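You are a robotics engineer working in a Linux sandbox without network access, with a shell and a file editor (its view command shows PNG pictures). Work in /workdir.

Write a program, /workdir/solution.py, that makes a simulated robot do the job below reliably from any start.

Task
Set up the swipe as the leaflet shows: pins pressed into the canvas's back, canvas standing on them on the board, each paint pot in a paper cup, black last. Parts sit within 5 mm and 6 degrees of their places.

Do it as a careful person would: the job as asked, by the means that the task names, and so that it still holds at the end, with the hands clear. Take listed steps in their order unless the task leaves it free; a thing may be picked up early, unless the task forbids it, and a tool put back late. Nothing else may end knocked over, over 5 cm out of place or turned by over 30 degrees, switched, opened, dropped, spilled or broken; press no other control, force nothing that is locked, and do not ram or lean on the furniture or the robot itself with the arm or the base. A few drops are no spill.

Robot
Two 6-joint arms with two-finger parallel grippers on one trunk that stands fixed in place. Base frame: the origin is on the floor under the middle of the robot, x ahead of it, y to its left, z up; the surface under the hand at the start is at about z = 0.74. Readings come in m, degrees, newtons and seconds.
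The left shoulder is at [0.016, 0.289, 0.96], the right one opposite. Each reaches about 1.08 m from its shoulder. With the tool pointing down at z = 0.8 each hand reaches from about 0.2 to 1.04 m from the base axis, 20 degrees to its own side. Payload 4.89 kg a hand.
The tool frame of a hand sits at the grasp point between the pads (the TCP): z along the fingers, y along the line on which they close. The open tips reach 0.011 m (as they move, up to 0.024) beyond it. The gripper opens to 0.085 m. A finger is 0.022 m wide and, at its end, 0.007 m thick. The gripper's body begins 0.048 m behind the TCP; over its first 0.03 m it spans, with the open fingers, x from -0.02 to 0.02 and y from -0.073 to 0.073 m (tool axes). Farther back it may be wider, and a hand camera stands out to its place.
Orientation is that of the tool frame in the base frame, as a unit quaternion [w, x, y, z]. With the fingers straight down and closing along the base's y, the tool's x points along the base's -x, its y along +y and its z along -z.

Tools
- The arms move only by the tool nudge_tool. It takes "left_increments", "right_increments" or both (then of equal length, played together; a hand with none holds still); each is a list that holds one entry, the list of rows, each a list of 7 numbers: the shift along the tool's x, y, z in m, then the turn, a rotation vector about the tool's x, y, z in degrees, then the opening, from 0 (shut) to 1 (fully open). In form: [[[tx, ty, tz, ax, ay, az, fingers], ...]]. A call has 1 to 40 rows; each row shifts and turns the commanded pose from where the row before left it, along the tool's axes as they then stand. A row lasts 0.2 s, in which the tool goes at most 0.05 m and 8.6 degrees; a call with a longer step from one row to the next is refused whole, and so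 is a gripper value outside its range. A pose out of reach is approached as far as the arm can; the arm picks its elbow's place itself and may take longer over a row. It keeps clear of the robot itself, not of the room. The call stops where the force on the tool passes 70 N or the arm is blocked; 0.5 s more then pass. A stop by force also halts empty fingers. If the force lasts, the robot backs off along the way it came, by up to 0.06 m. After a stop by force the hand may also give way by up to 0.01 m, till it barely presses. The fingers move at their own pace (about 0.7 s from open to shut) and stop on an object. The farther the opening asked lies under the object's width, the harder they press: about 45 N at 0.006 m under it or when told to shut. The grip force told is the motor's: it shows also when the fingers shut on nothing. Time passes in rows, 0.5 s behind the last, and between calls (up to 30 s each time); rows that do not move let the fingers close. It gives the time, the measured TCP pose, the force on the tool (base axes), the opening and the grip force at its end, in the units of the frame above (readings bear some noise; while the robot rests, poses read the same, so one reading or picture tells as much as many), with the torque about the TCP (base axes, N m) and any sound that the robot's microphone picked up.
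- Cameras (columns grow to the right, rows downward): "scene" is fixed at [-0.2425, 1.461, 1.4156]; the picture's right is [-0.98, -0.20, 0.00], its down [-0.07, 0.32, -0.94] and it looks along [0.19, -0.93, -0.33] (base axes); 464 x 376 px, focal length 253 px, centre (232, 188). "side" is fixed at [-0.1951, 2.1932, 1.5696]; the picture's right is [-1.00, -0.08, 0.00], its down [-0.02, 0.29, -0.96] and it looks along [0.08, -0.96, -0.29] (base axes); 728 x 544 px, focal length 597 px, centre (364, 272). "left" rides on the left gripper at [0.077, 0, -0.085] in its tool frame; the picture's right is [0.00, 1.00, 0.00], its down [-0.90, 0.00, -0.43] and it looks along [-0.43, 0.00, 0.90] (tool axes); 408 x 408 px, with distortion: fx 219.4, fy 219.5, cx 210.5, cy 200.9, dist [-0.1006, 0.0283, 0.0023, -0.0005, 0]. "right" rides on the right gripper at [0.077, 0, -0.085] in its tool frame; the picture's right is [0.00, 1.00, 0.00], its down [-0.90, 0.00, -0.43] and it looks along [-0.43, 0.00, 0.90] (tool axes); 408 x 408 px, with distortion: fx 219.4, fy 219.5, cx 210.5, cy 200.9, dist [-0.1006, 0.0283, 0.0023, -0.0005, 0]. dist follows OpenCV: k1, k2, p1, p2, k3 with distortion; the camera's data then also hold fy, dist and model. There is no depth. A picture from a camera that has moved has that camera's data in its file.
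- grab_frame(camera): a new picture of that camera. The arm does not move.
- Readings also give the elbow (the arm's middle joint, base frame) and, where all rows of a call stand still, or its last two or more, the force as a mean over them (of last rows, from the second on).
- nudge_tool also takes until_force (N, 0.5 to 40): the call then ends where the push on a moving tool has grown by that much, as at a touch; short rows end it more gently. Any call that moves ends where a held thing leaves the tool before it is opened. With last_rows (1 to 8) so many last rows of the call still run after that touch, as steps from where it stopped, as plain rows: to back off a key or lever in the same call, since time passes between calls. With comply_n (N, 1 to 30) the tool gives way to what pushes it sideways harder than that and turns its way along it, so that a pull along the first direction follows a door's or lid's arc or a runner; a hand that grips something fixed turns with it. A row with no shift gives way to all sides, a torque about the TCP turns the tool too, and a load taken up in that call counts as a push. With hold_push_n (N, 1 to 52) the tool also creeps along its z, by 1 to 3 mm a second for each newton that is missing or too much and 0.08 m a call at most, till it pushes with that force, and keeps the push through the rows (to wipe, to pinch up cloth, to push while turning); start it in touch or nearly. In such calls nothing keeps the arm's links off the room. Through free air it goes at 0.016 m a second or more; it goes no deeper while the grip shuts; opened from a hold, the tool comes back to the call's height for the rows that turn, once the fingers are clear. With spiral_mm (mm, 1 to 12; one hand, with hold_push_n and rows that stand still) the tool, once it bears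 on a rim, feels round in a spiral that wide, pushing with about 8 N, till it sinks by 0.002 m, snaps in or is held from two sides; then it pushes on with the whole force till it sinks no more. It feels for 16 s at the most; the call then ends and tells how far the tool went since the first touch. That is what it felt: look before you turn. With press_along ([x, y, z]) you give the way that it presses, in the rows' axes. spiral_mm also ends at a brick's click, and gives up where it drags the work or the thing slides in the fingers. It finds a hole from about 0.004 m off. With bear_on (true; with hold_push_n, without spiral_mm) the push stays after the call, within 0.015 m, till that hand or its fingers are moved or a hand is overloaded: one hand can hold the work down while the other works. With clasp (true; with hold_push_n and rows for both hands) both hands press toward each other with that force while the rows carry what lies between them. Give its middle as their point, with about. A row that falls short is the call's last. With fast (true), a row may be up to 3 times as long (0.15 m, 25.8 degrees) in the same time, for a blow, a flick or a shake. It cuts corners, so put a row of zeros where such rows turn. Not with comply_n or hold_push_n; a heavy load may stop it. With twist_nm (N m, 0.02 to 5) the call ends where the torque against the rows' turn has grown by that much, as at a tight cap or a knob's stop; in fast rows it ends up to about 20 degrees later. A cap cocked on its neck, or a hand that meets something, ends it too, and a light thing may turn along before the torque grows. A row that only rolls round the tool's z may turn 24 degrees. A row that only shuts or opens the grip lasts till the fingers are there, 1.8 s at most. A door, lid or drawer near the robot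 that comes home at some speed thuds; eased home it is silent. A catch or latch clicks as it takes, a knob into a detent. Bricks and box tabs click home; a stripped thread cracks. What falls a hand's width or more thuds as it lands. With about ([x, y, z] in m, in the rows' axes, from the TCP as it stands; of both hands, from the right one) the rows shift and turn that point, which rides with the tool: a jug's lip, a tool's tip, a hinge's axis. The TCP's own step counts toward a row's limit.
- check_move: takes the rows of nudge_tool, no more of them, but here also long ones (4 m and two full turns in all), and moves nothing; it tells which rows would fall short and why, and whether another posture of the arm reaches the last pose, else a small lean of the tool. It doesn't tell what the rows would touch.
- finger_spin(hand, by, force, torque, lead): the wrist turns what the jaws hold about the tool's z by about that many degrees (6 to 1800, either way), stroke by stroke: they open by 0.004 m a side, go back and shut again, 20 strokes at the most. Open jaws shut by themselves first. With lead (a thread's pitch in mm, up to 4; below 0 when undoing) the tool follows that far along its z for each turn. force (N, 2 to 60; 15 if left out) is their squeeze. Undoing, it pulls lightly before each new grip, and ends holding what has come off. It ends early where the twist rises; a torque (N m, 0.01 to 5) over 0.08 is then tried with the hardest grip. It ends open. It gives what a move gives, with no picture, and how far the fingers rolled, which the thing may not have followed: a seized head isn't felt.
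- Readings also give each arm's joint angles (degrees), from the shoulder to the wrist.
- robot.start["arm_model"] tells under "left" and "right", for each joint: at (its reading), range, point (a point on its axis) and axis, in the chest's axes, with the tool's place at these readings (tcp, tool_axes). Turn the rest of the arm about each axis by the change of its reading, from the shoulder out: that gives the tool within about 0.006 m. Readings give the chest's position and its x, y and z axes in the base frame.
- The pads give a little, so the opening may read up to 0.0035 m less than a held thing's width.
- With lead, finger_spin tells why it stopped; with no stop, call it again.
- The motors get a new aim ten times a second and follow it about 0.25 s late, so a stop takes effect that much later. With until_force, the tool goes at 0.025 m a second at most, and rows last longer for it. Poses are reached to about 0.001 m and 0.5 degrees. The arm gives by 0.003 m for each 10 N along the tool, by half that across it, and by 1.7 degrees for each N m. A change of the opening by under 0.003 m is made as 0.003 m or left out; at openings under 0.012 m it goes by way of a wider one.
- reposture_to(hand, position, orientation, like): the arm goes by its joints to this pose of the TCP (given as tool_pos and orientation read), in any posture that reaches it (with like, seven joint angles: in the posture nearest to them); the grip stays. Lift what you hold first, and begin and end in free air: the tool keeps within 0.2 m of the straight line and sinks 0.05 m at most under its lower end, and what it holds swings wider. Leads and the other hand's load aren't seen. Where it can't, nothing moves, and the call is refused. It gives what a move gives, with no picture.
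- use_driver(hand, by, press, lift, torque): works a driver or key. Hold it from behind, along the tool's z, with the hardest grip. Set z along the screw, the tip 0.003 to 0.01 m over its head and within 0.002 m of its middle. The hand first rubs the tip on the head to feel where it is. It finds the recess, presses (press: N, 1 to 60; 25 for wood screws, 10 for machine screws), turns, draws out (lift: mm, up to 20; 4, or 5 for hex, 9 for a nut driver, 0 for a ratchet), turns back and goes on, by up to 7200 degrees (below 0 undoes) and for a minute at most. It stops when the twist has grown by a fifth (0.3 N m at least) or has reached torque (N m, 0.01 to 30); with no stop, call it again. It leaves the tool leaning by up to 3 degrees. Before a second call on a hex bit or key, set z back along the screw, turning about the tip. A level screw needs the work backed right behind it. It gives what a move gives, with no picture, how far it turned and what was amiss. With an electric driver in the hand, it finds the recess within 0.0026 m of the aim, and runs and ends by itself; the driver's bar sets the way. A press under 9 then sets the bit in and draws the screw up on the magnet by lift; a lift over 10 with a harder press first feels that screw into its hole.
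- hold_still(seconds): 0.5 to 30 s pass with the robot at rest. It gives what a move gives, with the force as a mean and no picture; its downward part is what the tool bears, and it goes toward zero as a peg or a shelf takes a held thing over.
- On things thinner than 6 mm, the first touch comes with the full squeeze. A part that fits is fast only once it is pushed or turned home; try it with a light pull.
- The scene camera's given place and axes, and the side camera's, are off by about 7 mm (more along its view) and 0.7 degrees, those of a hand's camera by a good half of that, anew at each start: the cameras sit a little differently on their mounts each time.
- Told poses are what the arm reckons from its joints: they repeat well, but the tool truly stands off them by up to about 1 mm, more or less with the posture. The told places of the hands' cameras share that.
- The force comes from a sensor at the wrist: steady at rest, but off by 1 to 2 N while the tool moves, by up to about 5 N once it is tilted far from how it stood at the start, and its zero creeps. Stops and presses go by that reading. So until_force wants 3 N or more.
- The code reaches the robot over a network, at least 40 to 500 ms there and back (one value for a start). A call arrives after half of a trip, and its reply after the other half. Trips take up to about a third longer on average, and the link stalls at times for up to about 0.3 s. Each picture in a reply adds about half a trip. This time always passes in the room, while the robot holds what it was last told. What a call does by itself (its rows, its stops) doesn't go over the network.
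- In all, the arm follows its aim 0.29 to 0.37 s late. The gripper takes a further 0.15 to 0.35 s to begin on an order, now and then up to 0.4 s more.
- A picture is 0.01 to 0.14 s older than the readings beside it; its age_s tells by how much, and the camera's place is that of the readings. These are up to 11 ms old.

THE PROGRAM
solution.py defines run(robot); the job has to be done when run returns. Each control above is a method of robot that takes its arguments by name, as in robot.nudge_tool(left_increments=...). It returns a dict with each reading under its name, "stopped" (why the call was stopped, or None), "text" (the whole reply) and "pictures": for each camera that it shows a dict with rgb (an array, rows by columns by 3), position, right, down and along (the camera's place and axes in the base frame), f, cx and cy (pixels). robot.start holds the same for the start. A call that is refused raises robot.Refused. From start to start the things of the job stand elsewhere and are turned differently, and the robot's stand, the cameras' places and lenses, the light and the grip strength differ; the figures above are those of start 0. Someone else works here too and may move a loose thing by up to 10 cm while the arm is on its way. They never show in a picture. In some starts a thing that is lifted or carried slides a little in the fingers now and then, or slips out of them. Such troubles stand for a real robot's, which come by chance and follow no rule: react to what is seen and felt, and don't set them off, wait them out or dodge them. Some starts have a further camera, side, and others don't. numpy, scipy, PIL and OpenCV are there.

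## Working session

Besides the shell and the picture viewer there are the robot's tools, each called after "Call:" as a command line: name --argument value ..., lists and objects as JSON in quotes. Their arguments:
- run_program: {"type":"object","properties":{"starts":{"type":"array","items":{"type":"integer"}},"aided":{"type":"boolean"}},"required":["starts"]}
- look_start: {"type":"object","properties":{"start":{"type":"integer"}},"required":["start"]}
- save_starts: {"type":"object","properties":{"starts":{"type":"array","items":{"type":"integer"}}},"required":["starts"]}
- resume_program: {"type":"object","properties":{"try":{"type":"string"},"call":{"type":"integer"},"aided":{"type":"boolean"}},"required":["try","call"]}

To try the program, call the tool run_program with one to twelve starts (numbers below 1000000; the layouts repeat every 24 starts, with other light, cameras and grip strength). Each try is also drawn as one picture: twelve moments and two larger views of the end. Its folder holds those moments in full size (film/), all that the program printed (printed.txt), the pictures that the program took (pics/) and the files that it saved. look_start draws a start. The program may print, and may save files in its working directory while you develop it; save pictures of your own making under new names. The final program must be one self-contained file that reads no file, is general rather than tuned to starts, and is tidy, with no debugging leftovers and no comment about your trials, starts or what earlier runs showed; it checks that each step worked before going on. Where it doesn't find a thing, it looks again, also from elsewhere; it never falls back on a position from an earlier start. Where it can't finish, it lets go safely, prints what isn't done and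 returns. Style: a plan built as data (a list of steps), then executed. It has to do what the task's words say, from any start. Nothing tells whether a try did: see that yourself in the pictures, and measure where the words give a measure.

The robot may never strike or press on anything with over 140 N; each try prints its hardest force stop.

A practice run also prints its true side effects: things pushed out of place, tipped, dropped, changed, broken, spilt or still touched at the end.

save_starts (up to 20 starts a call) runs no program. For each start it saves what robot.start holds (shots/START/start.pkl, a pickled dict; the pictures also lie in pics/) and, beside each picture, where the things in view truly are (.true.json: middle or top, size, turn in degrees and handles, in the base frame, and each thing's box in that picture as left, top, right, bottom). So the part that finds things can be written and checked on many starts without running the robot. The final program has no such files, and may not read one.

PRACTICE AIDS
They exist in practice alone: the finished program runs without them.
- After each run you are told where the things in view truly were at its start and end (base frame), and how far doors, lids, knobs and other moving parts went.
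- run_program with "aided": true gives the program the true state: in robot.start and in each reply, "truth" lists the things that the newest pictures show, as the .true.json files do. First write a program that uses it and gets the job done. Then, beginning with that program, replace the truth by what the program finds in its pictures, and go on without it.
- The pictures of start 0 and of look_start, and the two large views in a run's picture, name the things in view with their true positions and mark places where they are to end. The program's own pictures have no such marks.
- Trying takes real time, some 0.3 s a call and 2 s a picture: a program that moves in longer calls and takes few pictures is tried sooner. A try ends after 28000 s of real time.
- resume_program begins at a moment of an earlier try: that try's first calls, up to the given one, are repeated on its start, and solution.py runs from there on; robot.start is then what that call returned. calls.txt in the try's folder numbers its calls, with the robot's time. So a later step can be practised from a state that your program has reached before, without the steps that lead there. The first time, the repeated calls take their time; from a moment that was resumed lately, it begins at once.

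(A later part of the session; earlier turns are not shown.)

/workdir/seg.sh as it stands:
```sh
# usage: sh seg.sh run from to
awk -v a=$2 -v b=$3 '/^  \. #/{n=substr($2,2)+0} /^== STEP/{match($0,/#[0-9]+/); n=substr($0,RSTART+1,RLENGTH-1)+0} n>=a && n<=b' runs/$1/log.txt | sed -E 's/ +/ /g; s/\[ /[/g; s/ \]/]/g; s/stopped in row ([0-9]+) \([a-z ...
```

View /workdir/runs/043_start88/film.png

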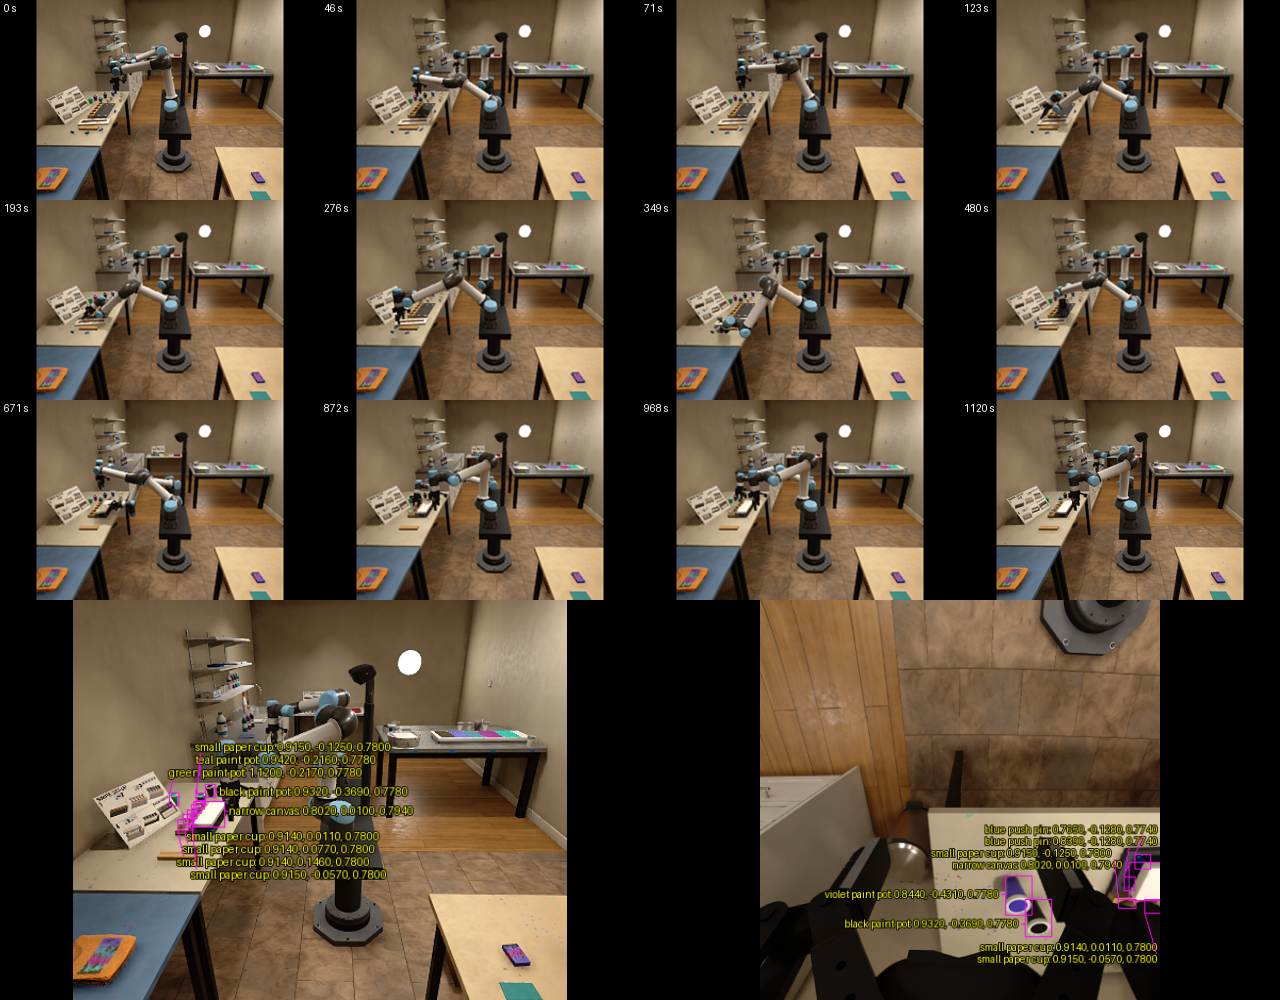

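```bash
cd /workdir && cat src/e_scene.py src/f_planner.py
```

```text
# ---------------------------------------------------------------- what is known of the table

def clearance(points, prisms):
    """Distances of points from the nearest prism; a prism is x, y, yaw, two half sizes, a rounding and its top."""
    x, y = points[..., 0, None] - prisms[:, 0], points[..., 1, None] - prisms[:, 1]
    cos, sin = heading(prisms[:, 2]).T[:2]
    along, across = np.abs(x * cos + y * sin) - prisms[:, 3], np.abs(y * cos - x * sin) - prisms[:, 4]
    beside = np.hypot(np.maximum(along, 0), np.maximum(across, 0)) + np.minimum(np.maximum(along, across), 0) - prisms[:, 5]
    above = points[..., 2, None] - prisms[:, 6]
    return np.where(np.minimum(beside, above) > 0, np.hypot(beside, above), np.maximum(beside, above)).min(-1, initial=1.0)


def slab(frame, centre, half, top):
    return [*placed(frame, centre), frame[2], *half, 0.0, top]


class Scene:
    """The frames of the board, the block and the canvas (lying on its face, or standing on its pins), and the small things.

    A hole or a well is "empty", holds a "pin", a "cup" or a "pot" in a cup, or is "unknown" till it has been seen."""

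    def __init__(self):
        self.board = self.block = self.lying = self.standing = None
        self.holes, self.wells = ["unknown"] * len(HOLES), ["unknown"] * len(WELLS)
        self.loose, self.misses = [], []

    def without(self, thing):
        other = copy.copy(self)
        other.loose = [loose for loose in self.loose if loose is not thing]
        return other

    def note_miss(self, thing):
        """Notes that a thing could not be had, so that others are tried before it."""
        self.misses.append(Grasp(None, None, thing.middle, np.zeros((3, 3)), 0))

    def home(self, kind, k):
        """A pin, cup or pot as it is to sit in its place number k."""
        frame, pattern = (self.lying, HOLES) if kind == "pin" else (self.board, WELLS)
        return Thing(kind, at_height(placed(frame, pattern[k]), SEATED[kind]), -UP, LEAFLET_ORDER[k] if kind == "pot" else "")

    def prisms(self):
        rows, things = [], list(self.loose)
        if self.board is not None:
            rows += [slab(self.board, [0, 0.045], [0.175, 0.1035], BOARD_TOP), slab(self.board, WELLS[2], [0.175, 0.035], RACK_TOP)]
            things += [self.home("cup" if state == "cup" else "pot", k) for k, state in enumerate(self.wells) if state != "empty"]
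        if self.block is not None:
            rows.append(slab(self.block, [0, 0], BLOCK_BOX[:2], BLOCK_TOP))
        if self.standing is not None:
            rows.append(slab(self.standing, [0, 0], CANVAS_HALF, CANVAS_FACE))
        if self.lying is not None:
            for way in np.vstack([np.eye(2), -np.eye(2)]):
                bar = np.where(way, CANVAS_BAR / 2, CANVAS_HALF)
                rows.append(slab(self.lying, way * (CANVAS_HALF - bar), bar, CANVAS_BACK))
            things += [self.home("pin", k) for k, state in enumerate(self.holes) if state != "empty"]
        for thing in things:
            length, radius = OUTLINES[thing.kind].max(0)
            top = max(thing.at[2], thing.at[2] + length * thing.axis[2]) + radius * np.hypot(*thing.axis[:2])
            rows.append([*thing.middle[:2], bearing(thing.axis), np.hypot(*thing.axis[:2]) * length / 2, 0, radius, top])
        return np.array(rows).reshape(-1, 7)

    def ground(self, point):
        """The height of the table, or of the flat thing on it, at a point."""
        return max([TABLE] + [prism[6] for prism in self.prisms() if not prism[5] and clearance(at_height(point, TABLE), prism[None]) < 0])

    def stock(self, kind, colour=""):
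        return [thing for thing in self.loose if (thing.kind, thing.colour) == (kind, colour)]

    def wanted(self, kind, colour=""):
        """How many loose things of a kind and colour there can still be."""
        if kind == "pin":
            return len(HOLES) - self.holes.count("pin")
        return sum(state in ("empty", "unknown") if kind == "cup" else state != "pot" and colour == own
                   for state, own in zip(self.wells, LEAFLET_ORDER))

    def missing(self, kind):
        """Whether a loose thing of a kind is yet to be found."""
        return any(len(self.stock(kind, colour)) < self.wanted(kind, colour) for colour in (LEAFLET_ORDER if kind == "pot" else [""]))

    def in_sight(self, view, thing):
        """How surely a picture ought to show a thing, from 0 to 1."""
        if view.grain(thing.at) > 0.0022 or not view.shows(thing.rings()).all():
            return 0.0
        ray = thing.at + unit(view.eye - thing.at) * np.linspace(0.01, 0.15, 15)[:, None]
        return 1.0 if clearance(ray, self.prisms()).min() > 0.005 else 0.35

    def merge(self, view, kind, found, around, reach):
        """Takes in what a picture shows of one kind; things fade that it should have shown, and go if they are doubtful and too many."""
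        unseen = [thing for thing in self.loose if thing.kind == kind
                  and all(apart(thing.middle, new.middle) > 1.4 * OUTLINES[kind][0, 1] for new in found)]
        self.loose = [thing for thing in self.loose if thing.kind != kind] + found
        for thing in unseen:
            thing.score -= 0.4 * self.in_sight(view, thing) * (apart(thing.at, around) < reach)
        self.loose += [thing for thing in unseen if thing.score > 0]
        for colour in {thing.colour for thing in self.loose if thing.kind == kind}:
            for thing in sorted(self.stock(kind, colour), key=lambda thing: -thing.score)[self.wanted(kind, colour):]:
                if thing.score < (0.7 if thing.lying and kind != "pin" else 0.45):
                    self.loose.remove(thing)

    def note_canvas_and_pins(self, view, around, reach):
        """Takes in the loose pins, and the canvas if it is seen lying on its face; gives those pins and whether it is."""
        readings = see_pins(view, self.ground)
        frame = see_canvas(view, [seated for _, seated in readings if seated.score > 0.65], around, reach) if reach else None
        if frame is not None:
            last = 0 if self.lying is None else self.lying[2]
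            self.lying, self.standing = np.array([*frame[:2], last + wrap(frame[2] - last, 180)]), None
        for k, hole in enumerate([] if self.lying is None else at_height(placed(self.lying, HOLES), CANVAS_BACK)):
            there = [reading for reading in readings if reading[1].score > 0.6 and apart(reading[1].at, hole) < 0.004]
            readings = [reading for reading in readings if reading not in there]
            if frame is not None and (there or see_hole(view, hole, 0.003) is not None):
                self.holes[k] = "pin" if there else "empty"
        pins = [pin for pin, _ in readings if pin.score > 0.62 and within_reach(pin.at)]
        self.merge(view, "pin", pins, around, np.inf)
        return pins, frame is not None

    def note_block(self, view, around, reach):
        if self.block is not None:
            if not view.shows(at_height(placed(self.block, CORNERS * BLOCK_BOX[:2]), BLOCK_TOP)).all():
                return
            frame, share = fit_slab(view, BLOCK_BOX, self.block, BLOCK_TOP, 0.004)
            if share > 0.55:
                self.block = frame
                return
        prisms = self.prisms()
        frame = see_slab(view, "warm", BLOCK_BOX, BLOCK_TOP, around, reach, prisms[np.isin(prisms[:, 6], (BOARD_TOP, CANVAS_BACK))])
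        if frame is not None:
            self.block = frame

    def note_rack(self, view):
        """Takes in what the wells hold; gives the numbers of those that the picture shows plainly."""
        wells, states = placed(self.board, WELLS), {}
        empty = [Thing("empty", mark[:3], -UP) for mark in find_marks(view, "well", WELL_EDGE, wells[2], 0.16, 0.55)]
        for thing in empty + see_cups(view, SEATED["cup"], wells[2], 0.16) + see_pots(view, SEATED["pot"], wells[2], 0.16):
            k = int(apart(wells, thing.at).argmin())
            if apart(wells[k], thing.at) < 0.0045:
                stray = self.wells[k] == "cup" and thing.colour not in ("", LEAFLET_ORDER[k])
                states[k] = "cup" if stray else thing.kind
                if stray:
                    self.loose = [other for other in self.loose if other.colour != thing.colour] + [thing]
        note("   rack", states)
        for k, state in states.items():
            self.wells[k] = state
        return list(states)

    def note_cups_and_pots(self, view, around, reach, fallen=()):
        """Takes in the loose cups and pots, and gives them; the kinds named as fallen are looked for on their sides and on flat things too."""
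        racked = [self.home(state, k) for k, state in enumerate(self.wells) if state in SEATED]
        vacant = [well for well, state in zip(placed(self.board, WELLS), self.wells) if state not in SEATED and apart(well, around) < reach]
        others = [at_height(well, z) for well in placed(self.board, WELLS) for z in (WELL_EDGE, SEATED["cup"], SEATED["pot"])]
        found = []
        for kind, see in (("pot", see_pots), ("cup", see_cups)):
            for z in (TABLE, BOARD_TOP, CANVAS_FACE) if kind in fallen else (TABLE,):
                taken = view.pixels(others + [thing.at for thing in found])
                found += [thing for thing in see(view, z + OUTLINES[kind][-1, 0], around, reach)
                          if self.ground(thing.at) == z and apart(taken, view.pixels(thing.at)).min() * view.grain(thing.at) > 0.01]
        cues = Cues(view, found + racked)
        for kind in ("pot", "cup"):
            if kind in fallen:
                found += see_fallen(cues, kind, self.ground, around, min(reach, 0.25), vacant)
            else:
                fits = [cues.settle(thing) for thing in self.loose if thing.kind == kind and thing.lying]
                found += [fit for fit in fits if fit.score > FALLEN_SCORE[kind]]
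            self.merge(view, kind, [thing for thing in found if thing.kind == kind], around, reach)
        return found

    def confirm_board(self, view):
        """Whether a picture shows the board where it is thought to be; its frame is brought up to date."""
        points, marks = board_points(self.board), {}
        for k, (point, state) in enumerate(zip(points, ["spot"] * len(HOLES) + self.wells)):
            if state in ("cup", "pot"):
                top = at_height(point, SEATED[state])
                ring = fit_ring(view, "pale", top, LID_DISC, 1) if state == "pot" else fit_ring(view, "light", top, CUP_RIM, 0, 0.003)
                if ring and ring[2] > 0.6 and apart(ring[0], top) < 0.0035:
                    marks[k] = point
            else:
                mark = (fit_spot if state == "spot" else fit_well)(view, point)
                if mark is not None and apart(mark, point) < 0.003:
                    marks[k] = mark
        if len(marks) > 1:
            self.board = fit_frame(BOARD_MARKS[[*marks] * 2 + [*range(len(points))]], [*marks.values()] * 2 + [*points])
        note("   board marks", list(marks), self.board)
        return len(marks) > 1

# ---------------------------------------------------------------- choosing grasps

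@dataclass
class Style:
    """A way to hold a thing: where along its axis, how deep the tips go, the gaps (open, asked, expected), its cost,
    the yaws off square and the greatest lean."""
    station: float
    depth: float
    opening: float
    closing: float
    width: float
    cost: float = 0.0
    skews: tuple = (0,)
    lean: float = 55.0


# Ways to hold a thing by its top, by its kind and by whether it lies on its side.
STYLES = {
    ("pin", True): [Style(0.003, 0.0088, 0.038, 0.012, 0.0195), Style(0.003, 0.0088, 0.027, 0.012, 0.0195, 1.0)],
    ("pin", False): [Style(0.003, 0.0088, 0.038, 0.012, 0.0195)],
    ("cup", True): [Style(0.002, 0.018, 0.07, 0.0497, 0.049), Style(0.002, 0.009, 0.062, 0.0497, 0.049, 1.5)],
    ("cup", False): [Style(0.001, 0.019, 0.07, 0.0497, 0.049), Style(0.001, 0.019, 0.062, 0.0497, 0.049, 1.0)],
    ("pot", True): [Style(0.004, 0.018, 0.076, 0.05, 0.057), Style(0.004, 0.011, 0.066, 0.05, 0.057, 1.5)],
    ("pot", False): [Style(0.004, 0.013, 0.074, 0.05, 0.057), Style(0.004, 0.013, 0.066, 0.05, 0.057, 1.0)],
}
# Ways to take a fallen thing that is out of reach or hemmed in, good only for laying it down elsewhere.
RESCUES = {
    "pin": [Style(0.015, 0.008, 0.036, 0.01, 0.02, 1.5, (-20, 0, 20)),
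            Style(0.025, 0.008, 0.04, 0.016, 0.025, 2.0, (-15, 0, 15)),
            Style(0.017, 0.008, 0.05, 0.01, 0.03, 2.5, (-55, -40, 40, 55)),
            Style(0.022, 0.008, 0.055, 0.024, 0.044, 2.5, (70, 80, 90, 100, 110))],
    "cup": [Style(0.005, 0.016, 0.072, 0.0497, 0.049, 2.0, (-15, 15)),
            Style(0.003, -0.008, 0.062, 0.046, 0.046, 4.0, lean=10)],
    "pot": [Style(0.045, 0.012, 0.06, 0.03, 0.045, 2.0, (-25, 0, 25)),
            Style(0.038, 0.008, FULL_GAP, 0.068, 0.076, 3.5, (90,)),
            Style(0.004, -0.006, 0.068, 0.048, 0.055, 4.0, lean=10)],
}
LEANS = np.arange(-55.0, 56, 5)
# The leans for taking a pin so that it can be pressed in, by whether it lies on its side.
PRESSING_LEANS = {True: (-55.0, -50.0), False: (35.0, 40.0, 45.0)}
BLOCK_FORCE = 40


@dataclass(eq=False)
class Grasp:
    hand: Hand
    style: Style
    at: np.ndarray
    axes: np.ndarray
    cost: float


def pose_costs(prisms, hand, places, axes, gap, rise):
    """How awkward tool poses are, by the room that the joints and the fingers have; endless where there is none."""
    room = np.minimum(ease(hand.side, places, axes), ease(hand.side, places + UP * rise, axes))
    costs, able = np.full(len(places), np.inf), room > 1
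    if able.any():
        points = places[able, None] + hand_points(gap) @ axes[able].transpose(0, 2, 1)
        near = prisms[apart(prisms, places[0]) < 0.3 + prisms[:, 3]]
        low = points[..., 2] < near[:, 6].max(initial=TABLE) + 0.03
        free = np.full(low.shape, 0.03)
        free[low] = np.minimum(clearance(points[low], near), 0.03)
        free = np.where(points[..., 2].min(1) > TABLE + 0.0008, free.min(1), 0)
        costs[able] = np.where(free > 0.001, 0.01 / np.maximum(free, 0.001) + 10 / room[able], np.inf)
    return costs


def grip_place(thing, style, axes):
    """Where the TCP belongs for tool axes, so that the pads meet the thing at the style's station and depth."""
    sine, cosine = -axes[..., 2, 0], -axes[..., 2, 2]
    x = 0.0063 * sine
    z = tip_reach(style.width) - (style.depth - (0.011 - np.abs(x)) * np.abs(sine)) / cosine
    return thing.at + thing.axis * style.station - axes[..., 0] * x[..., None] - axes[..., 2] * z[..., None]


def grasps(scene, hands, thing, styles, leans=LEANS):
    """For each hand, style and lean the best grasp of a thing, the least awkward first; those like one that has missed it cost more."""
    found, prisms = [], scene.without(thing).prisms()
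    for hand, style, lean in itertools.product(hands, styles, leans):
        if abs(lean) > style.lean:
            continue
        turns = [bearing(thing.axis) + half + np.array(style.skews) for half in (0, 180)] if thing.lying else [np.arange(0.0, 360, 10)]
        for yaws in turns:
            axes = facing(yaws, lean)
            places = grip_place(thing, style, axes)
            costs = pose_costs(prisms, hand, places, axes, style.opening, RISES[thing.kind]) + style.cost + (lean / 40) ** 2
            costs += 1.5 * (thing.at[1] * MIRROR[hand.side][1] < -0.1)
            for miss in scene.misses:
                costs += (1 + 2 * (miss.style is style)) * (apart(places, miss.at) < 0.03) * (np.abs(axes[..., 1] @ miss.axes[:, 1]) > 0.9)
            best = costs.argmin()
            if np.isfinite(costs[best]):
                found.append(Grasp(hand, style, places[best], axes[best], costs[best]))
    return sorted(found, key=lambda grasp: grasp.cost)


def placings(scene, grasp, thing, goal):
    """The tool poses, all round, that bring a thing held in this grasp to a goal, with their costs and the thing's axes there."""
    axis = goal.axis
    if goal.lying:
        along = thing.axis if thing.lying else thing.axis[2] * grasp.axes[:, 2]
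        axis = heading(bearing(along), np.degrees(np.arcsin(goal.axis[2])))
    turns = rot("z", np.arange(0.0, 360, 10)) @ turn_onto(thing.axis, axis)
    places, axes = goal.middle + turns @ (grasp.at - thing.middle), turns @ grasp.axes
    gap = max(grasp.style.width, 2 * OUTLINES[thing.kind][0, 1]) + 0.01
    costs = pose_costs(scene.without(thing).prisms(), grasp.hand, places, axes, gap, RISES[thing.kind])
    return places, axes, costs + (max(angle_between(axes[0, :, 2], -UP) - 50, 0) / 8) ** 2, turns @ thing.axis


def direct_grasp(scene, hands, thing, goal):
    """The best grasp that takes a thing to its goal in one go, or None; its cost includes that of the placing."""
    best, pin = None, thing.kind == "pin"
    for grasp in grasps(scene, hands, thing, STYLES[thing.kind, thing.lying], PRESSING_LEANS[thing.lying] if pin else LEANS):
        if best and grasp.cost >= best.cost:
            break
        if grasp.axes[:, 2] @ thing.axis > (0.6 if pin else 0.5):
            grasp.cost += placings(scene, grasp, thing, goal)[2].min()
            if grasp.cost < (best.cost if best else np.inf):
                best = grasp
    return best


def drawing(scene, pin, grasp, helper):
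    """For a pin that stands in the block: the grasp turned so that it leaves room for another hand, the pose in which that hand's
    shut fingers hold the block down, and the pull that this withstands; None if the hands can't do it."""
    turns = rot("z", np.arange(0.0, 360, 10))
    grips, grip_axes = pin.at + turns @ (grasp.at - pin.at), turns @ grasp.axes
    grip_costs = pose_costs(scene.without(pin).prisms(), grasp.hand, grips, grip_axes, grasp.style.opening, RISES["pin"])
    along = (pin.at - scene.block)[:2] @ heading(scene.block[2])[:2]
    yaws, leans, spans = lattice(np.arange(0, 360, 15), (-45, 38), (0.06, 0.07, 0.08)).T
    axes, pulls = facing(yaws, leans), np.minimum(0.85 * BLOCK_FORCE * (1 - spans / (abs(along) + BLOCK_BOX[0])), 15)
    places = at_height(placed(scene.block, np.outer(along - np.copysign(spans, along), [1, 0])), BLOCK_TOP)
    places -= np.copysign(0.011, leans)[:, None] * axes[..., 0] + tip_reach(0) * axes[..., 2]
    costs = pose_costs(scene.prisms(), helper, places + UP * 0.008, axes, 0, RISES["pin"]) - pulls / 2
    taking, holding = hand_points(grasp.style.opening), hand_points(0)
    best, plan = np.inf, None
    for j, k in itertools.product(np.flatnonzero(np.isfinite(grip_costs)), np.flatnonzero(np.isfinite(costs))):
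        room = cdist((grips[j] + taking @ grip_axes[j].T)[:, :2], (places[k] + holding @ axes[k].T)[:, :2]).min()
        if room > 0.02 and grip_costs[j] + costs[k] + 0.1 / room < best:
            best = grip_costs[j] + costs[k] + 0.1 / room
            plan = replace(grasp, at=grips[j], axes=grip_axes[j]), places[k], axes[k], pulls[k]
    return plan


def free_spots(scene, thing, toward, shunned=None):
    """Free places on the table around the board, the handiest first."""
    spots = at_height(placed(scene.board, lattice(np.arange(-0.48, 0.49, 0.03), np.arange(-0.11, 0.2, 0.03))), TABLE)
    room = clearance(spots, scene.without(thing).prisms())
    if shunned is not None:
        room = np.minimum(room, apart(spots, shunned) - 0.06)
    costs = apart(spots, thing.at) + apart(spots, toward) + 10 * np.maximum(0.09 - room, 0)
    return spots[[k for k in np.argsort(costs) if room[k] > OUTLINES[thing.kind][-1, 0] / 2 + 0.015]][:75:3]


def leavings(scene, grasp, thing, spot):
    """The ways to leave a held thing at a spot on the table, as (cost, the thing there): standing if it can be, else on its side."""
    (height, slope), length = LYING[thing.kind], OUTLINES[thing.kind][-1, 0]
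    if thing.kind != "pin" and grasp.style not in RESCUES[thing.kind] and grasp.axes[:, 2] @ thing.axis > 0.5:
        standing = Thing(thing.kind, spot + UP * length, -UP, thing.colour)
        cost = placings(scene, grasp, thing, standing)[2].min()
        return [(cost, standing)] if np.isfinite(cost) else []
    middle = spot + UP * (height if thing.lying else height + 0.004)
    _, _, costs, ways = placings(scene, grasp, thing, centred(thing.kind, middle, heading(0, slope)))
    return [(costs[k], centred(thing.kind, middle, ways[k], thing.colour)) for k in np.flatnonzero(np.isfinite(costs))[::3]]


def way_station(scene, hands, thing, goal, onward=True):
    """Cost, grasp of a thing and the thing left in a free place, or None; from there it goes onward to a goal in one go, or is out of its way."""
    leans = LEANS[np.abs(LEANS) >= 35] if thing.kind == "pin" and not thing.lying else LEANS
    options = grasps(scene, hands, thing, STYLES[thing.kind, thing.lying] + RESCUES[thing.kind] * int(not thing.upright), leans)
    spots = free_spots(scene, thing, goal.at) if onward else free_spots(scene, thing, thing.at, goal.at)
    plans = []
    for grasp, spot in itertools.product(options[:8], spots):
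        for cost, left in leavings(scene, grasp, thing, spot):
            cost += getattr(direct_grasp(scene.without(thing), hands, left, goal), "cost", np.inf) if onward else 0
            if np.isfinite(cost):
                plans.append((grasp.cost + cost, grasp, left))
        if len(plans) >= 3:
            break
    return min(plans, key=lambda plan: plan[0], default=None)
```

```bash
cd /workdir && sh seg.sh 043_start88 319 354 200; cat t11.py
```

```text
== STEP green pot in its cup #319 real 1198 cpu 46
 . #320 976.1 r [1.0059 -0.212 0.9398] e[-0.3 0.6 0.9] F[0.6 -1.7 1.4] g0.0853 0.0 
 look v090 right
 plan pot green [1.0649 -0.1979 0.816] [-0. -0. -1.] 1.0
 ('right', 0.074, 3.6, 45) None
 . #322 984.6 r [1.0632 -0.1984 0.8623] e[-0.2 0.8 2.] F[1.1 -2.7 1.7] g0.0745 0.1 
 look v091 right
 hover pot [0.6625 -0.5323 0.] 7.016709298534876e-15 0.5 0.18
>> green pot in its cup: the pot is no longer where it was
 . #324 991.9 r [0.8619 0.1149 0.9439] e[-0.2 0.9 1.4] F[0.8 -1.8 1.3] g0.0853 0.0 
 look v092 right
 rack {1: 'cup', 3: 'cup', 0: 'cup', 2: 'cup'}
== STEP green pot in its cup #325 real 1218 cpu 47
 . #326 997.5 r [0.9976 -0.1962 0.9383] e[0.1 0.8 1.5] F[0.7 -1.3 1.2] g0.0853 0.1 
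 look v093 right
 . #328 1004.3 r [1.0085 -0.2347 0.937] e[0.3 0.6 0.3] F[0.6 -1.5 1.3] g0.0853 0.1 
 look v094 right
>> green pot in its cup: the pot is no longer where it was
 . #330 1009.6 r [0.862 0.1146 0.9433] e[-0.1 0.6 0.8] F[0.6 -1.7 1.4] g0.0853 0.0 
 look v095 right
 rack {1: 'cup', 3: 'cup', 0: 'cup', 2: 'cup'}
== STEP green pot in its cup #331 real 1234 cpu 49
 . #332 1015.2 r [1.0337 -0.2349 0.9292] e[0.2 1.1 0.7] F[0.7 -2.3 1.9] g0.0853 0.2 
 look v096 right
 plan pot green [1.1192 -0.2176 0.816] [-0. -0. -1.] 0.94
 None None
 . #334 1019.4 r [1.0051 -0.2927 0.9464] e[0.3 1. 0.9] F[0.6 -1.2 1.] g0.0853 0.0 
 look v097 right
 room pot magenta [1.0367 -0.2881 0.816] [0.8112 -0.2898 0.816]
 . #336 1023.9 r [1.036 -0.2874 0.862] e[0.5 0.7 1.] F[0.7 -2.1 1.7] g0.0745 0.1 
 look v098 right
 hover pot [0.566 -0.017 0.] 7.016709298534876e-15 0.72 0.66
 . #338 1026.5 r [1.0361 -0.2886 0.8611] e[0.6 0.3 1.2] F[0.4 -2.2 1.7] g0.0745 0.1 
 . #339 1029.8 r [1.0362 -0.2884 0.8204] e[0.7 0.5 0.6] F[0.9 -1.9 1.4] g0.0745 0.1 
 . #340 1032.3 r [1.0362 -0.2884 0.8207] e[0.7 0.5 0.9] F[0.8 -2.1 1.8] g0.0575 17.4 
 . #341 1037.8 r [0.8103 -0.2896 0.8458] e[0.2 0.4 0.1] F[0.7 -1.8 0.6] g0.0575 18.3 
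 look v099 right
 TRUTH pot prior-true [0.9 -0.4 0.6] tilt 0 0 seen-true [0.9 -0.4 0.6] 0
 . #343 1040.2 r [0.8103 -0.2895 0.8407] e[0.4 0.9 0.1] F[0.7 -2.3 0.5] g0.0575 18.0 
 . #344 1043.2 r [0.8102 -0.2896 0.8207] e[0.3 0.8 8.1] F[1.1 -2. 1.9] g0.0575 17.7 @10 the force on the t
 . #345 1044.9 r [0.8102 -0.2896 0.8207] e[0. 0. 0.] F[0.8 -2.3 1.5] g0.0687 0.1 
 . #346 1047.3 r [0.8094 -0.2896 0.8605] e[-0.8 0. -0.2] F[0.8 -2. 0.9] g0.0687 0.1 
 . #347 1052.2 r [1.0454 -0.2338 0.9347] e[-0.8 -0.1 0.5] F[1.1 -2.1 1.8] g0.0847 0.1 
 look v100 right
 plan pot green [1.1191 -0.2177 0.816] [-0. -0. -1.] 0.98
 None None
>> green pot in its cup: there is no way to take the pot
 . #349 1057.7 r [0.8615 0.1141 0.942] e[-0.6 0.1 -0.5] F[0.5 -2.2 1.7] g0.0847 0.0 
 look v101 right
 rack {3: 'cup', 1: 'cup', 2: 'cup', 0: 'cup'}
== STEP green pot in its cup #350 real 1283 cpu 52
 . #351 1063.2 r [1.0346 -0.2584 0.9268] e[-1. -0.4 0.6] F[0.6 -2.2 1.2] g0.0847 0.0 
 look v102 right
 plan pot green [1.1199 -0.2175 0.816] [-0. -0. -1.] 0.98
 None None
>> green pot in its cup: there is no way to take the pot
 . #353 1068.6 r [0.8616 0.1143 0.9419] e[-0.5 0.3 -0.6] F[0.6 -1.7 1.] g0.0847 0.1 
 look v103 right
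 rack {3: 'cup', 1: 'cup', 2: 'cup', 0: 'cup'}
== STEP green pot in its cup #354 real 1295 cpu 53
exec(open('dev.py').read())
def scene_of(f):
    st=pickle.load(open(f,'rb'))
    sc=Scene(); vars(sc).update(st['scene']); sc.loose=[Thing(**t) for t in st['scene']['loose']]; return sc
class H: pass
L,R=H(),H(); L.side='left'; R.side='right'
if __name__=='__main__':
  sc=scene_of('runs/038_start51/s119.pkl')
  print(sc.block,sc.lying,sc.holes,[(t.kind,t.at,t.axis) for t in sc.loose if t.kind=='pin'])
  pin=[t for t in sc.loose if t.kind=='pin'][0]
  goal=sc.home('pin',sc.holes.index('empty'))
  opts=grasps(sc,[L,R],pin,STYLES['pin',False]+RESCUES['pin'])
  spots=free_spots(sc,pin,goal.at)
  for g in opts:
    lv=[leavings(sc,g,pin,s) for s in spots[:6]]
    print(g.hand.side,g.style.station,round(g.cost,1),round(angle_between(g.axes[:,2],-UP)),round(g.axes[2,0],2),round(bearing(g.axes[:,2])),g.at,[len(l) for l in lv])
```

```bash
cd /workdir && cat src/g_steps.py | sed -n 1,345p
```

```text
# ---------------------------------------------------------------- the work

RESTS = {"left": np.array([0.5, 0.55, 1.05]), "right": np.array([0.5, -0.55, 1.05])}
# Where the cameras search: points of the table, with the hand's yaw and lean.
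VANTAGES = [(0.78, 0.15, 0, 6), (0.8, 0.38, 0, 6), (0.98, 0.3, 0, 20), (0.98, 0.0, 0, 20), (0.72, 0.3, 0, -6), (0.72, 0.0, 0, -6),
            (0.85, 0.5, -60, 10), (0.85, 0.2, 60, 10), (0.85, 0.2, -70, 10)]
NEAR_VIEWS = [(-50, 0), (60, 0), (0, -8), (-100, 0)]
TUNING_VIEWS = [(0.3, 0, 0), (0.3, 85, -5), (0.3, -85, -5), (0.28, 0, 28)]
HOVER, PIN_FORCE = 0.04, 26
HANDOVER = np.array([0.745, 0.0, TABLE + 0.125])
TURNOVER = np.array([0.7, 0.0, TABLE + 0.25])
CANVAS_TILT, CANVAS_BITE = 6.0, 0.02


class Job:
    def __init__(self, robot):
        self.left, self.right = self.hands = Hand(robot, "left"), Hand(robot, "right")
        self.scene = Scene()
        self.tuned = []
        self.holder = self.held = self.grasp = None
        self.lost, self.wary = [], False
        self.vantages, self.angles = itertools.cycle(VANTAGES), itertools.cycle(NEAR_VIEWS)
        self.fast, self.canvas_grip = [False] * len(HOLES), {}
        self.slid = self.canvas_placed = self.reviewed = False

    # ------------------------------------------------------------ getting about

    def rest(self, hand):
        if np.linalg.norm(hand.at - RESTS[hand.side]) > 0.02:
            hand.travel(RESTS[hand.side], facing(0), OVERHEAD)

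    def other(self, hand):
        return self.right if hand is self.left else self.left

    def use(self, hand):
        """Gives a hand the table to itself."""
        self.rest(self.other(hand))
        return hand

    def hand_near(self, point):
        """The hand to look at a point with: the one that is out already, unless the point lies far on the other side."""
        out = max(self.hands, key=lambda hand: np.linalg.norm(hand.at - RESTS[hand.side]))
        return self.use(self.holder or (out if point[1] * MIRROR[out.side][1] > -0.2 else self.other(out)))

    def move_over(self, hand, at, axes):
        """Travels to a pose, just high enough to pass over all that stands near the way."""
        prisms = self.scene.prisms()
        way = at_height(np.linspace(hand.at, at, 12), TABLE)
        tops = [prism[6] for prism in prisms if clearance(way, prism[None]).min() < 0.16]
        upright = self.held is not None and self.held.kind != "pin" and self.in_hand().upright
        hand.travel(at, axes, max([TABLE + 0.02, *tops]) + 0.018, upright)

    def overlook(self, hand, target, distance, yaw=0.0, lean=0.0):
        if not len(hand.load):
            hand.opening = FULL_GAP
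        return hand.peer(at_height(target, TABLE), distance, yaw, lean)

    def search(self, hand, take_in, found):
        """Looks where something was lost, then over a hand's side of the table from one place after the other, till all is found."""
        side = MIRROR[hand.side][1]
        while self.lost:
            around = self.lost.pop()
            for distance, yaw in ((0.34, 0), (0.42, 50 * side)):
                if not found():
                    take_in(self.overlook(self.hand_near(around), around, distance, yaw, 4), around)
        for x, y, yaw, lean in VANTAGES:
            if not found():
                x, y, yaw, lean = next(self.vantages) if self.wary else (x, y, yaw, lean)
                around = np.array([x, self.scene.board[1] / 2 + side * (y + 0.1 * (side < 0))])
                take_in(self.overlook(self.use(hand), around, 0.42, side * yaw, lean), around)

    def take_in_left(self, view, around):
        self.scene.note_canvas_and_pins(view, around, 0.36)
        self.scene.note_block(view, around, 0.36)

    def take_in_right(self, view, around):
        scene = self.scene
        scene.note_cups_and_pots(view, around, 0.36)
        if self.wary and (scene.missing("cup") or scene.missing("pot")):
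            scene.note_rack(view)
            scene.note_cups_and_pots(view, around, 0.36, list(filter(scene.missing, ("cup", "pot"))))

    def inspect(self, thing):
        """A thing as a near look shows it, with its neighbours brought up to date; where a grasp has missed, the look is from a new side."""
        hand, scene = self.hand_near(thing.at), self.scene
        missed = any(apart(miss.at, thing.middle) < 0.05 for miss in scene.misses)
        for yaw, lean in (next(self.angles) if missed else (0, 4), next(self.angles)):
            view = self.overlook(hand, thing.middle, 0.22 + thing.at[2] - TABLE, yaw * MIRROR[hand.side][1], lean)
            if thing.kind == "pin":
                found = scene.note_canvas_and_pins(view, thing.at, 0)[0]
                scene.note_block(view, thing.at, 0.2)
            else:
                fallen = thing.lying or scene.ground(thing.at) > TABLE
                found = scene.note_cups_and_pots(view, thing.middle, 0.14, [thing.kind] * int(fallen))
                if scene.ground(thing.at) == RACK_TOP and thing.upright and scene.note_rack(view):
                    found = scene.stock(thing.kind, thing.colour)
            alike = [new for new in found if new in scene.stock(thing.kind, thing.colour) and apart(new.middle, thing.middle) < 0.03]
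            if alike:
                return min(alike, key=lambda new: apart(new.middle, thing.middle))
        scene.loose = scene.without(thing).loose
        scene.note_miss(thing)
        self.lost.append(thing.middle)
        raise Trouble(f"the {thing.kind} is no longer where it was")

    # ------------------------------------------------------------ getting ready

    def tune_camera(self, hand):
        """Finds the board, and from several views of it how the hand's camera sits on its mount."""
        scene = self.scene
        self.use(hand)
        for y in (0.0, 0.3, -0.3):
            if scene.board is None:
                seen = see_board(self.overlook(hand, [0.82, y], 0.45, 0, 6), [0.82, y], 0.4)
                scene.board = seen and seen[0]
        if scene.board is None:
            raise Trouble("the board is not found")
        sightings = []
        for distance, yaw, lean in TUNING_VIEWS:
            middle = placed(scene.board, [0, 0.04])
            view = self.overlook(hand, middle, distance, yaw, lean)
            seen = see_board(view, middle, 0.24)
            if seen:
                scene.board = seen[0]
                sightings.append((view, seen[1]))
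        if len(sightings) < 3:
            scene.board = None
            raise Trouble("the board was seen too seldom")
        mount, frame, error = tune_mount(sightings, scene.board)
        note("   mount", hand.side, mount, frame, error)
        if error > 0.6:
            raise Trouble("the views of the board disagree")
        hand.mount[:], scene.board = mount, frame
        scene.note_rack(sightings[0][0])
        self.tuned.append(hand)

    def find_board(self, hand):
        """Looks for the board again; what is on it goes along."""
        scene = self.scene
        for yaw, lean in ((0, 6), (40, 15), (-40, 15)):
            middle = placed(scene.board, [0, 0.07])
            view = self.overlook(hand, middle, 0.4, yaw, lean)
            if scene.confirm_board(view):
                return
            filled = see_pots(view, SEATED["pot"], middle, 0.3) + see_cups(view, SEATED["cup"], middle, 0.3)
            seen = see_board(view, middle, 0.3, filled)
            if seen:
                scene.board = seen[0]
                if scene.standing is not None:
                    scene.standing = scene.board.copy()
                return
        raise Trouble("the board is not found")

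    # ------------------------------------------------------------ small things

    def in_hand(self):
        """The held thing in the base frame."""
        at, axes = self.holder.measured()
        return Thing(self.held.kind, at + axes @ self.held.at, axes @ self.held.axis, self.held.colour, self.held.score)

    def grasp_now(self):
        return Grasp(self.holder, self.grasp.style, *self.holder.measured(), 0.0)

    def hold(self, thing):
        at, axes = self.holder.measured()
        self.held = Thing(thing.kind, (thing.at - at) @ axes, thing.axis @ axes, thing.colour, thing.score)
        self.holder.load = self.held.rings().reshape(-1, 3)

    def gripping(self):
        """Whether the fingers' readings speak for a thing between them; a cup is too soft to tell."""
        hand, style = self.holder, self.grasp.style
        return self.held.kind == "cup" or hand.gap > min(style.closing + 0.001, style.width - 0.004) and hand.squeeze > 5

    def forget_held(self):
        self.holder.load = np.zeros((0, 3))
        self.holder = self.held = None

    def check_hold(self):
        """Makes sure that the held thing is still in the fingers, and gives the hand's picture."""
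        hand, thing = self.holder, self.in_hand()
        view = hand.look()
        truth_note(view, thing, thing)
        if not self.gripping() or thing.kind == "cup" and hand.squeeze < 0.4 and not shows_held_cup(view, thing):
            self.forget_held()
            self.lost.append(thing.middle)
            raise Trouble(f"the {thing.kind} has slipped out")
        if thing.kind == "pin":
            seen = see_held_pin(view, thing)
            note("   tight", (seen.at - thing.at) @ view.tool_axes * 1000, round(seen.score, 2), round(seen.evidence, 2), hand.gap, hand.squeeze)
            self.slid = seen.score + seen.evidence < 1.2
            self.hold(thing if self.slid else seen)
        return view

    def carry(self, at, axes):
        """Takes the held thing to a pose of the tool, and gives the picture from there."""
        for _ in range(3):
            try:
                self.move_over(self.holder, at, axes)
                view = self.check_hold()
                self.scene.misses = [miss for miss in self.scene.misses if miss is not self.grasp]
                return view
            except Slip:
                self.check_hold()
        raise Trouble(f"the {self.held.kind} doesn't stay in the fingers")

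    def hover(self, thing, grasp):
        """Brings the open fingers over a thing; gives the thing as a last look shows it and the height to grip it at."""
        hand = self.use(grasp.hand)
        self.scene.misses.append(grasp)
        hand.opening = grasp.style.opening
        self.move_over(hand, grasp.at + UP * HOVER, grasp.axes)
        exact = thing.refit(hand.look(), leeway([0.002, 0.002, 0], [0, 0, 5]), 0.004)
        note("   hover", thing.kind, (exact.at - thing.at) * 1000, angle_between(exact.axis, thing.axis), round(exact.score, 2), round(exact.evidence, 2))
        if exact.score < 0.35 or exact.evidence < 0.25:
            raise Trouble(f"the {thing.kind} is no longer where it was")
        turn = turn_onto(thing.axis, exact.axis)
        at = exact.at + turn @ (grasp.at - thing.at)
        hand.arrive(at + UP * HOVER, turn @ grasp.axes, 0.001)
        return exact, at[2]

    def grip(self, thing, z, grasp):
        """Goes down to a height and shuts the fingers on a thing."""
        hand, style = grasp.hand, grasp.style
        if not hand.sink_to(z):
            raise Trouble(f"the fingers met something on their way to the {thing.kind}")
        hand.fingers(style.closing)
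        across = hand.measured()[1][:, 1]
        if thing.lying and abs(across @ thing.axis) < 0.5:
            thing = centred(thing.kind, thing.middle, unit(thing.axis - across * (across @ thing.axis)), thing.colour)
        self.holder, self.grasp = hand, grasp
        self.hold(thing)
        if not self.gripping():
            self.forget_held()
            hand.fingers(style.opening)
            raise Trouble(f"the fingers missed the {thing.kind}")

    def pick(self, thing, grasp):
        scene = self.scene
        in_block = thing.kind == "pin" and thing.upright and scene.ground(thing.at) == BLOCK_TOP
        if plan := in_block and drawing(scene, thing, grasp, self.other(grasp.hand)):
            self.draw_pin(thing, *plan)
        else:
            self.grip(*self.hover(thing, grasp), grasp)
        scene.loose.remove(thing)

    def placing(self, goal):
        """The tool pose that brings the held thing to a goal."""
        hand = self.holder
        places, axes, costs, ways = placings(self.scene, self.grasp_now(), self.in_hand(), goal)
        costs += np.abs(wrap(np.arange(len(costs)) * 10.0)) / (50 if apart(hand.at, goal.at) < 0.06 else 400)
        costs += 5 * np.maximum(1 - ways @ goal.axis, 0) ** 0.5
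        if not np.isfinite(costs.min()):
            raise Trouble(f"there is no room to put the {goal.kind} down")
        return places[costs.argmin()], axes[costs.argmin()]

    def let_go(self):
        """Opens the fingers and lifts them clear."""
        hand = self.holder
        hand.fingers(min(max(hand.gap, 2 * OUTLINES[self.held.kind][0, 1]) + 0.011, FULL_GAP))
        self.forget_held()
        hand.shift(UP * HOVER, 0.012)

    def lay_down(self, goal):
        """Leaves the held thing on the table."""
        hand = self.holder
        at, axes = self.placing(goal)
        self.carry(at + UP * 0.025, axes)
        at, axes = self.placing(goal)
        hand.arrive(at + UP * 0.02, axes, 0.002)
        hand.feel(UP * (at[2] - hand.measured()[0][2] - (0.002 if goal.kind == "cup" else 0.008)), 4, 0.003)
        left = self.in_hand()
        self.scene.loose.append(centred(goal.kind, at_height(left.middle, goal.middle[2]), goal.axis, left.colour))
        self.let_go()
        return self.scene.loose[-1]

    def make_room(self, place, reach, things):
        """Takes one of some loose things that is near another, or near a goal, to a free spot."""
        near = [other for other in things if other is not place and apart(other.middle, place.middle) < reach]
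        for other in sorted(near, key=lambda other: apart(other.middle, place.middle)):
            if way_station(self.scene, self.hands, other, place, onward=False):
                other = self.inspect(other)
                station = way_station(self.scene, self.hands, other, place, onward=False)
                if station:
                    note("   room", other.kind, other.colour, other.at, station[2].at)
                    self.pick(other, station[1])
                    return self.lay_down(station[2])
        return None

    def fetch(self, goal):
        """Picks up a thing for a goal so that it can go there, moving it or its neighbours to a better place first if it has to."""
        scene = self.scene
        self.make_room(goal, 0.045, [thing for thing in scene.loose if scene.ground(thing.middle) > TABLE])
        if not scene.stock(goal.kind, goal.colour):
            raise Trouble(f"no {goal.kind} for it is found")
        thing = min(scene.stock(goal.kind, goal.colour),
                    key=lambda thing: getattr(direct_grasp(scene, self.hands, thing, goal), "cost", 20) - 5 * thing.score
                    + 3 * sum(apart(miss.at, thing.middle) < 0.05 for miss in scene.misses))
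        for _ in range(5):
            thing = self.inspect(thing)
            grasp = direct_grasp(scene, self.hands, thing, goal)
            station = way_station(scene, self.hands, thing, goal) if grasp is None or grasp.cost > 9 else None
            note("   plan", thing.kind, thing.colour, thing.at, thing.axis, round(thing.score, 2))
            note("     ", grasp and (grasp.hand.side, grasp.style.opening, round(grasp.cost, 1), round(angle_between(grasp.axes[:, 2], -UP))),
                 station and (round(station[0], 1), station[1].hand.side, station[1].style.skews, round(angle_between(station[1].axes[:, 2], -UP)), station[2].at, station[2].axis))
            if grasp and not (station and station[0] < grasp.cost):
                return self.pick(thing, grasp)
            if station:
                self.pick(thing, station[1])
                thing = self.lay_down(station[2])
            elif not self.make_room(thing, 0.11, scene.loose):
                scene.note_miss(thing)
                raise Trouble(f"there is no way to take the {thing.kind}")
        raise Trouble(f"the {thing.kind} doesn't come to lie right")

    # ------------------------------------------------------------ pins

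    def look_at_holes(self, hand=None):
        """Looks at the canvas that lies on its face till it is plain what its holes hold."""
        scene = self.scene
        if scene.lying is None:
            return
        hand, found = hand or self.hand_near(scene.lying), False
        for distance, yaw, lean in ((0.32, -75, 0), (0.4, 0, 4), (0.4, 70, 0), (0.5, -50, 0)):
            view = self.overlook(hand, scene.lying, distance, yaw, lean)
            if scene.note_canvas_and_pins(view, scene.lying, 0.3)[1]:
                scene.note_block(view, scene.lying, 0.25)
                found = True
                note("   holes", scene.lying, scene.holes, [(pin.at[:2], round(pin.score, 2)) for pin in scene.loose])
                if "unknown" not in scene.holes:
                    return
        if not found:
            scene.lying = None
            raise Trouble("the canvas is no longer where it was")

    @contextmanager
    def block_held(self, hand, at, axes):
        """Meanwhile, the shut fingers of a hand hold the block down."""
        hand.opening = 0.0
        self.move_over(hand, at + UP * 0.02 - axes[:, 2] * 0.05, axes)
        hand.go(at + UP * 0.015)
        hand.arrive(at + UP * 0.015, axes, 0.001)
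        try:
            if not hand.feel(-UP * 0.02, 4):
                raise Trouble("the block is no longer where it was")
            hand.press(BLOCK_FORCE, 8, bear_on=True)
```

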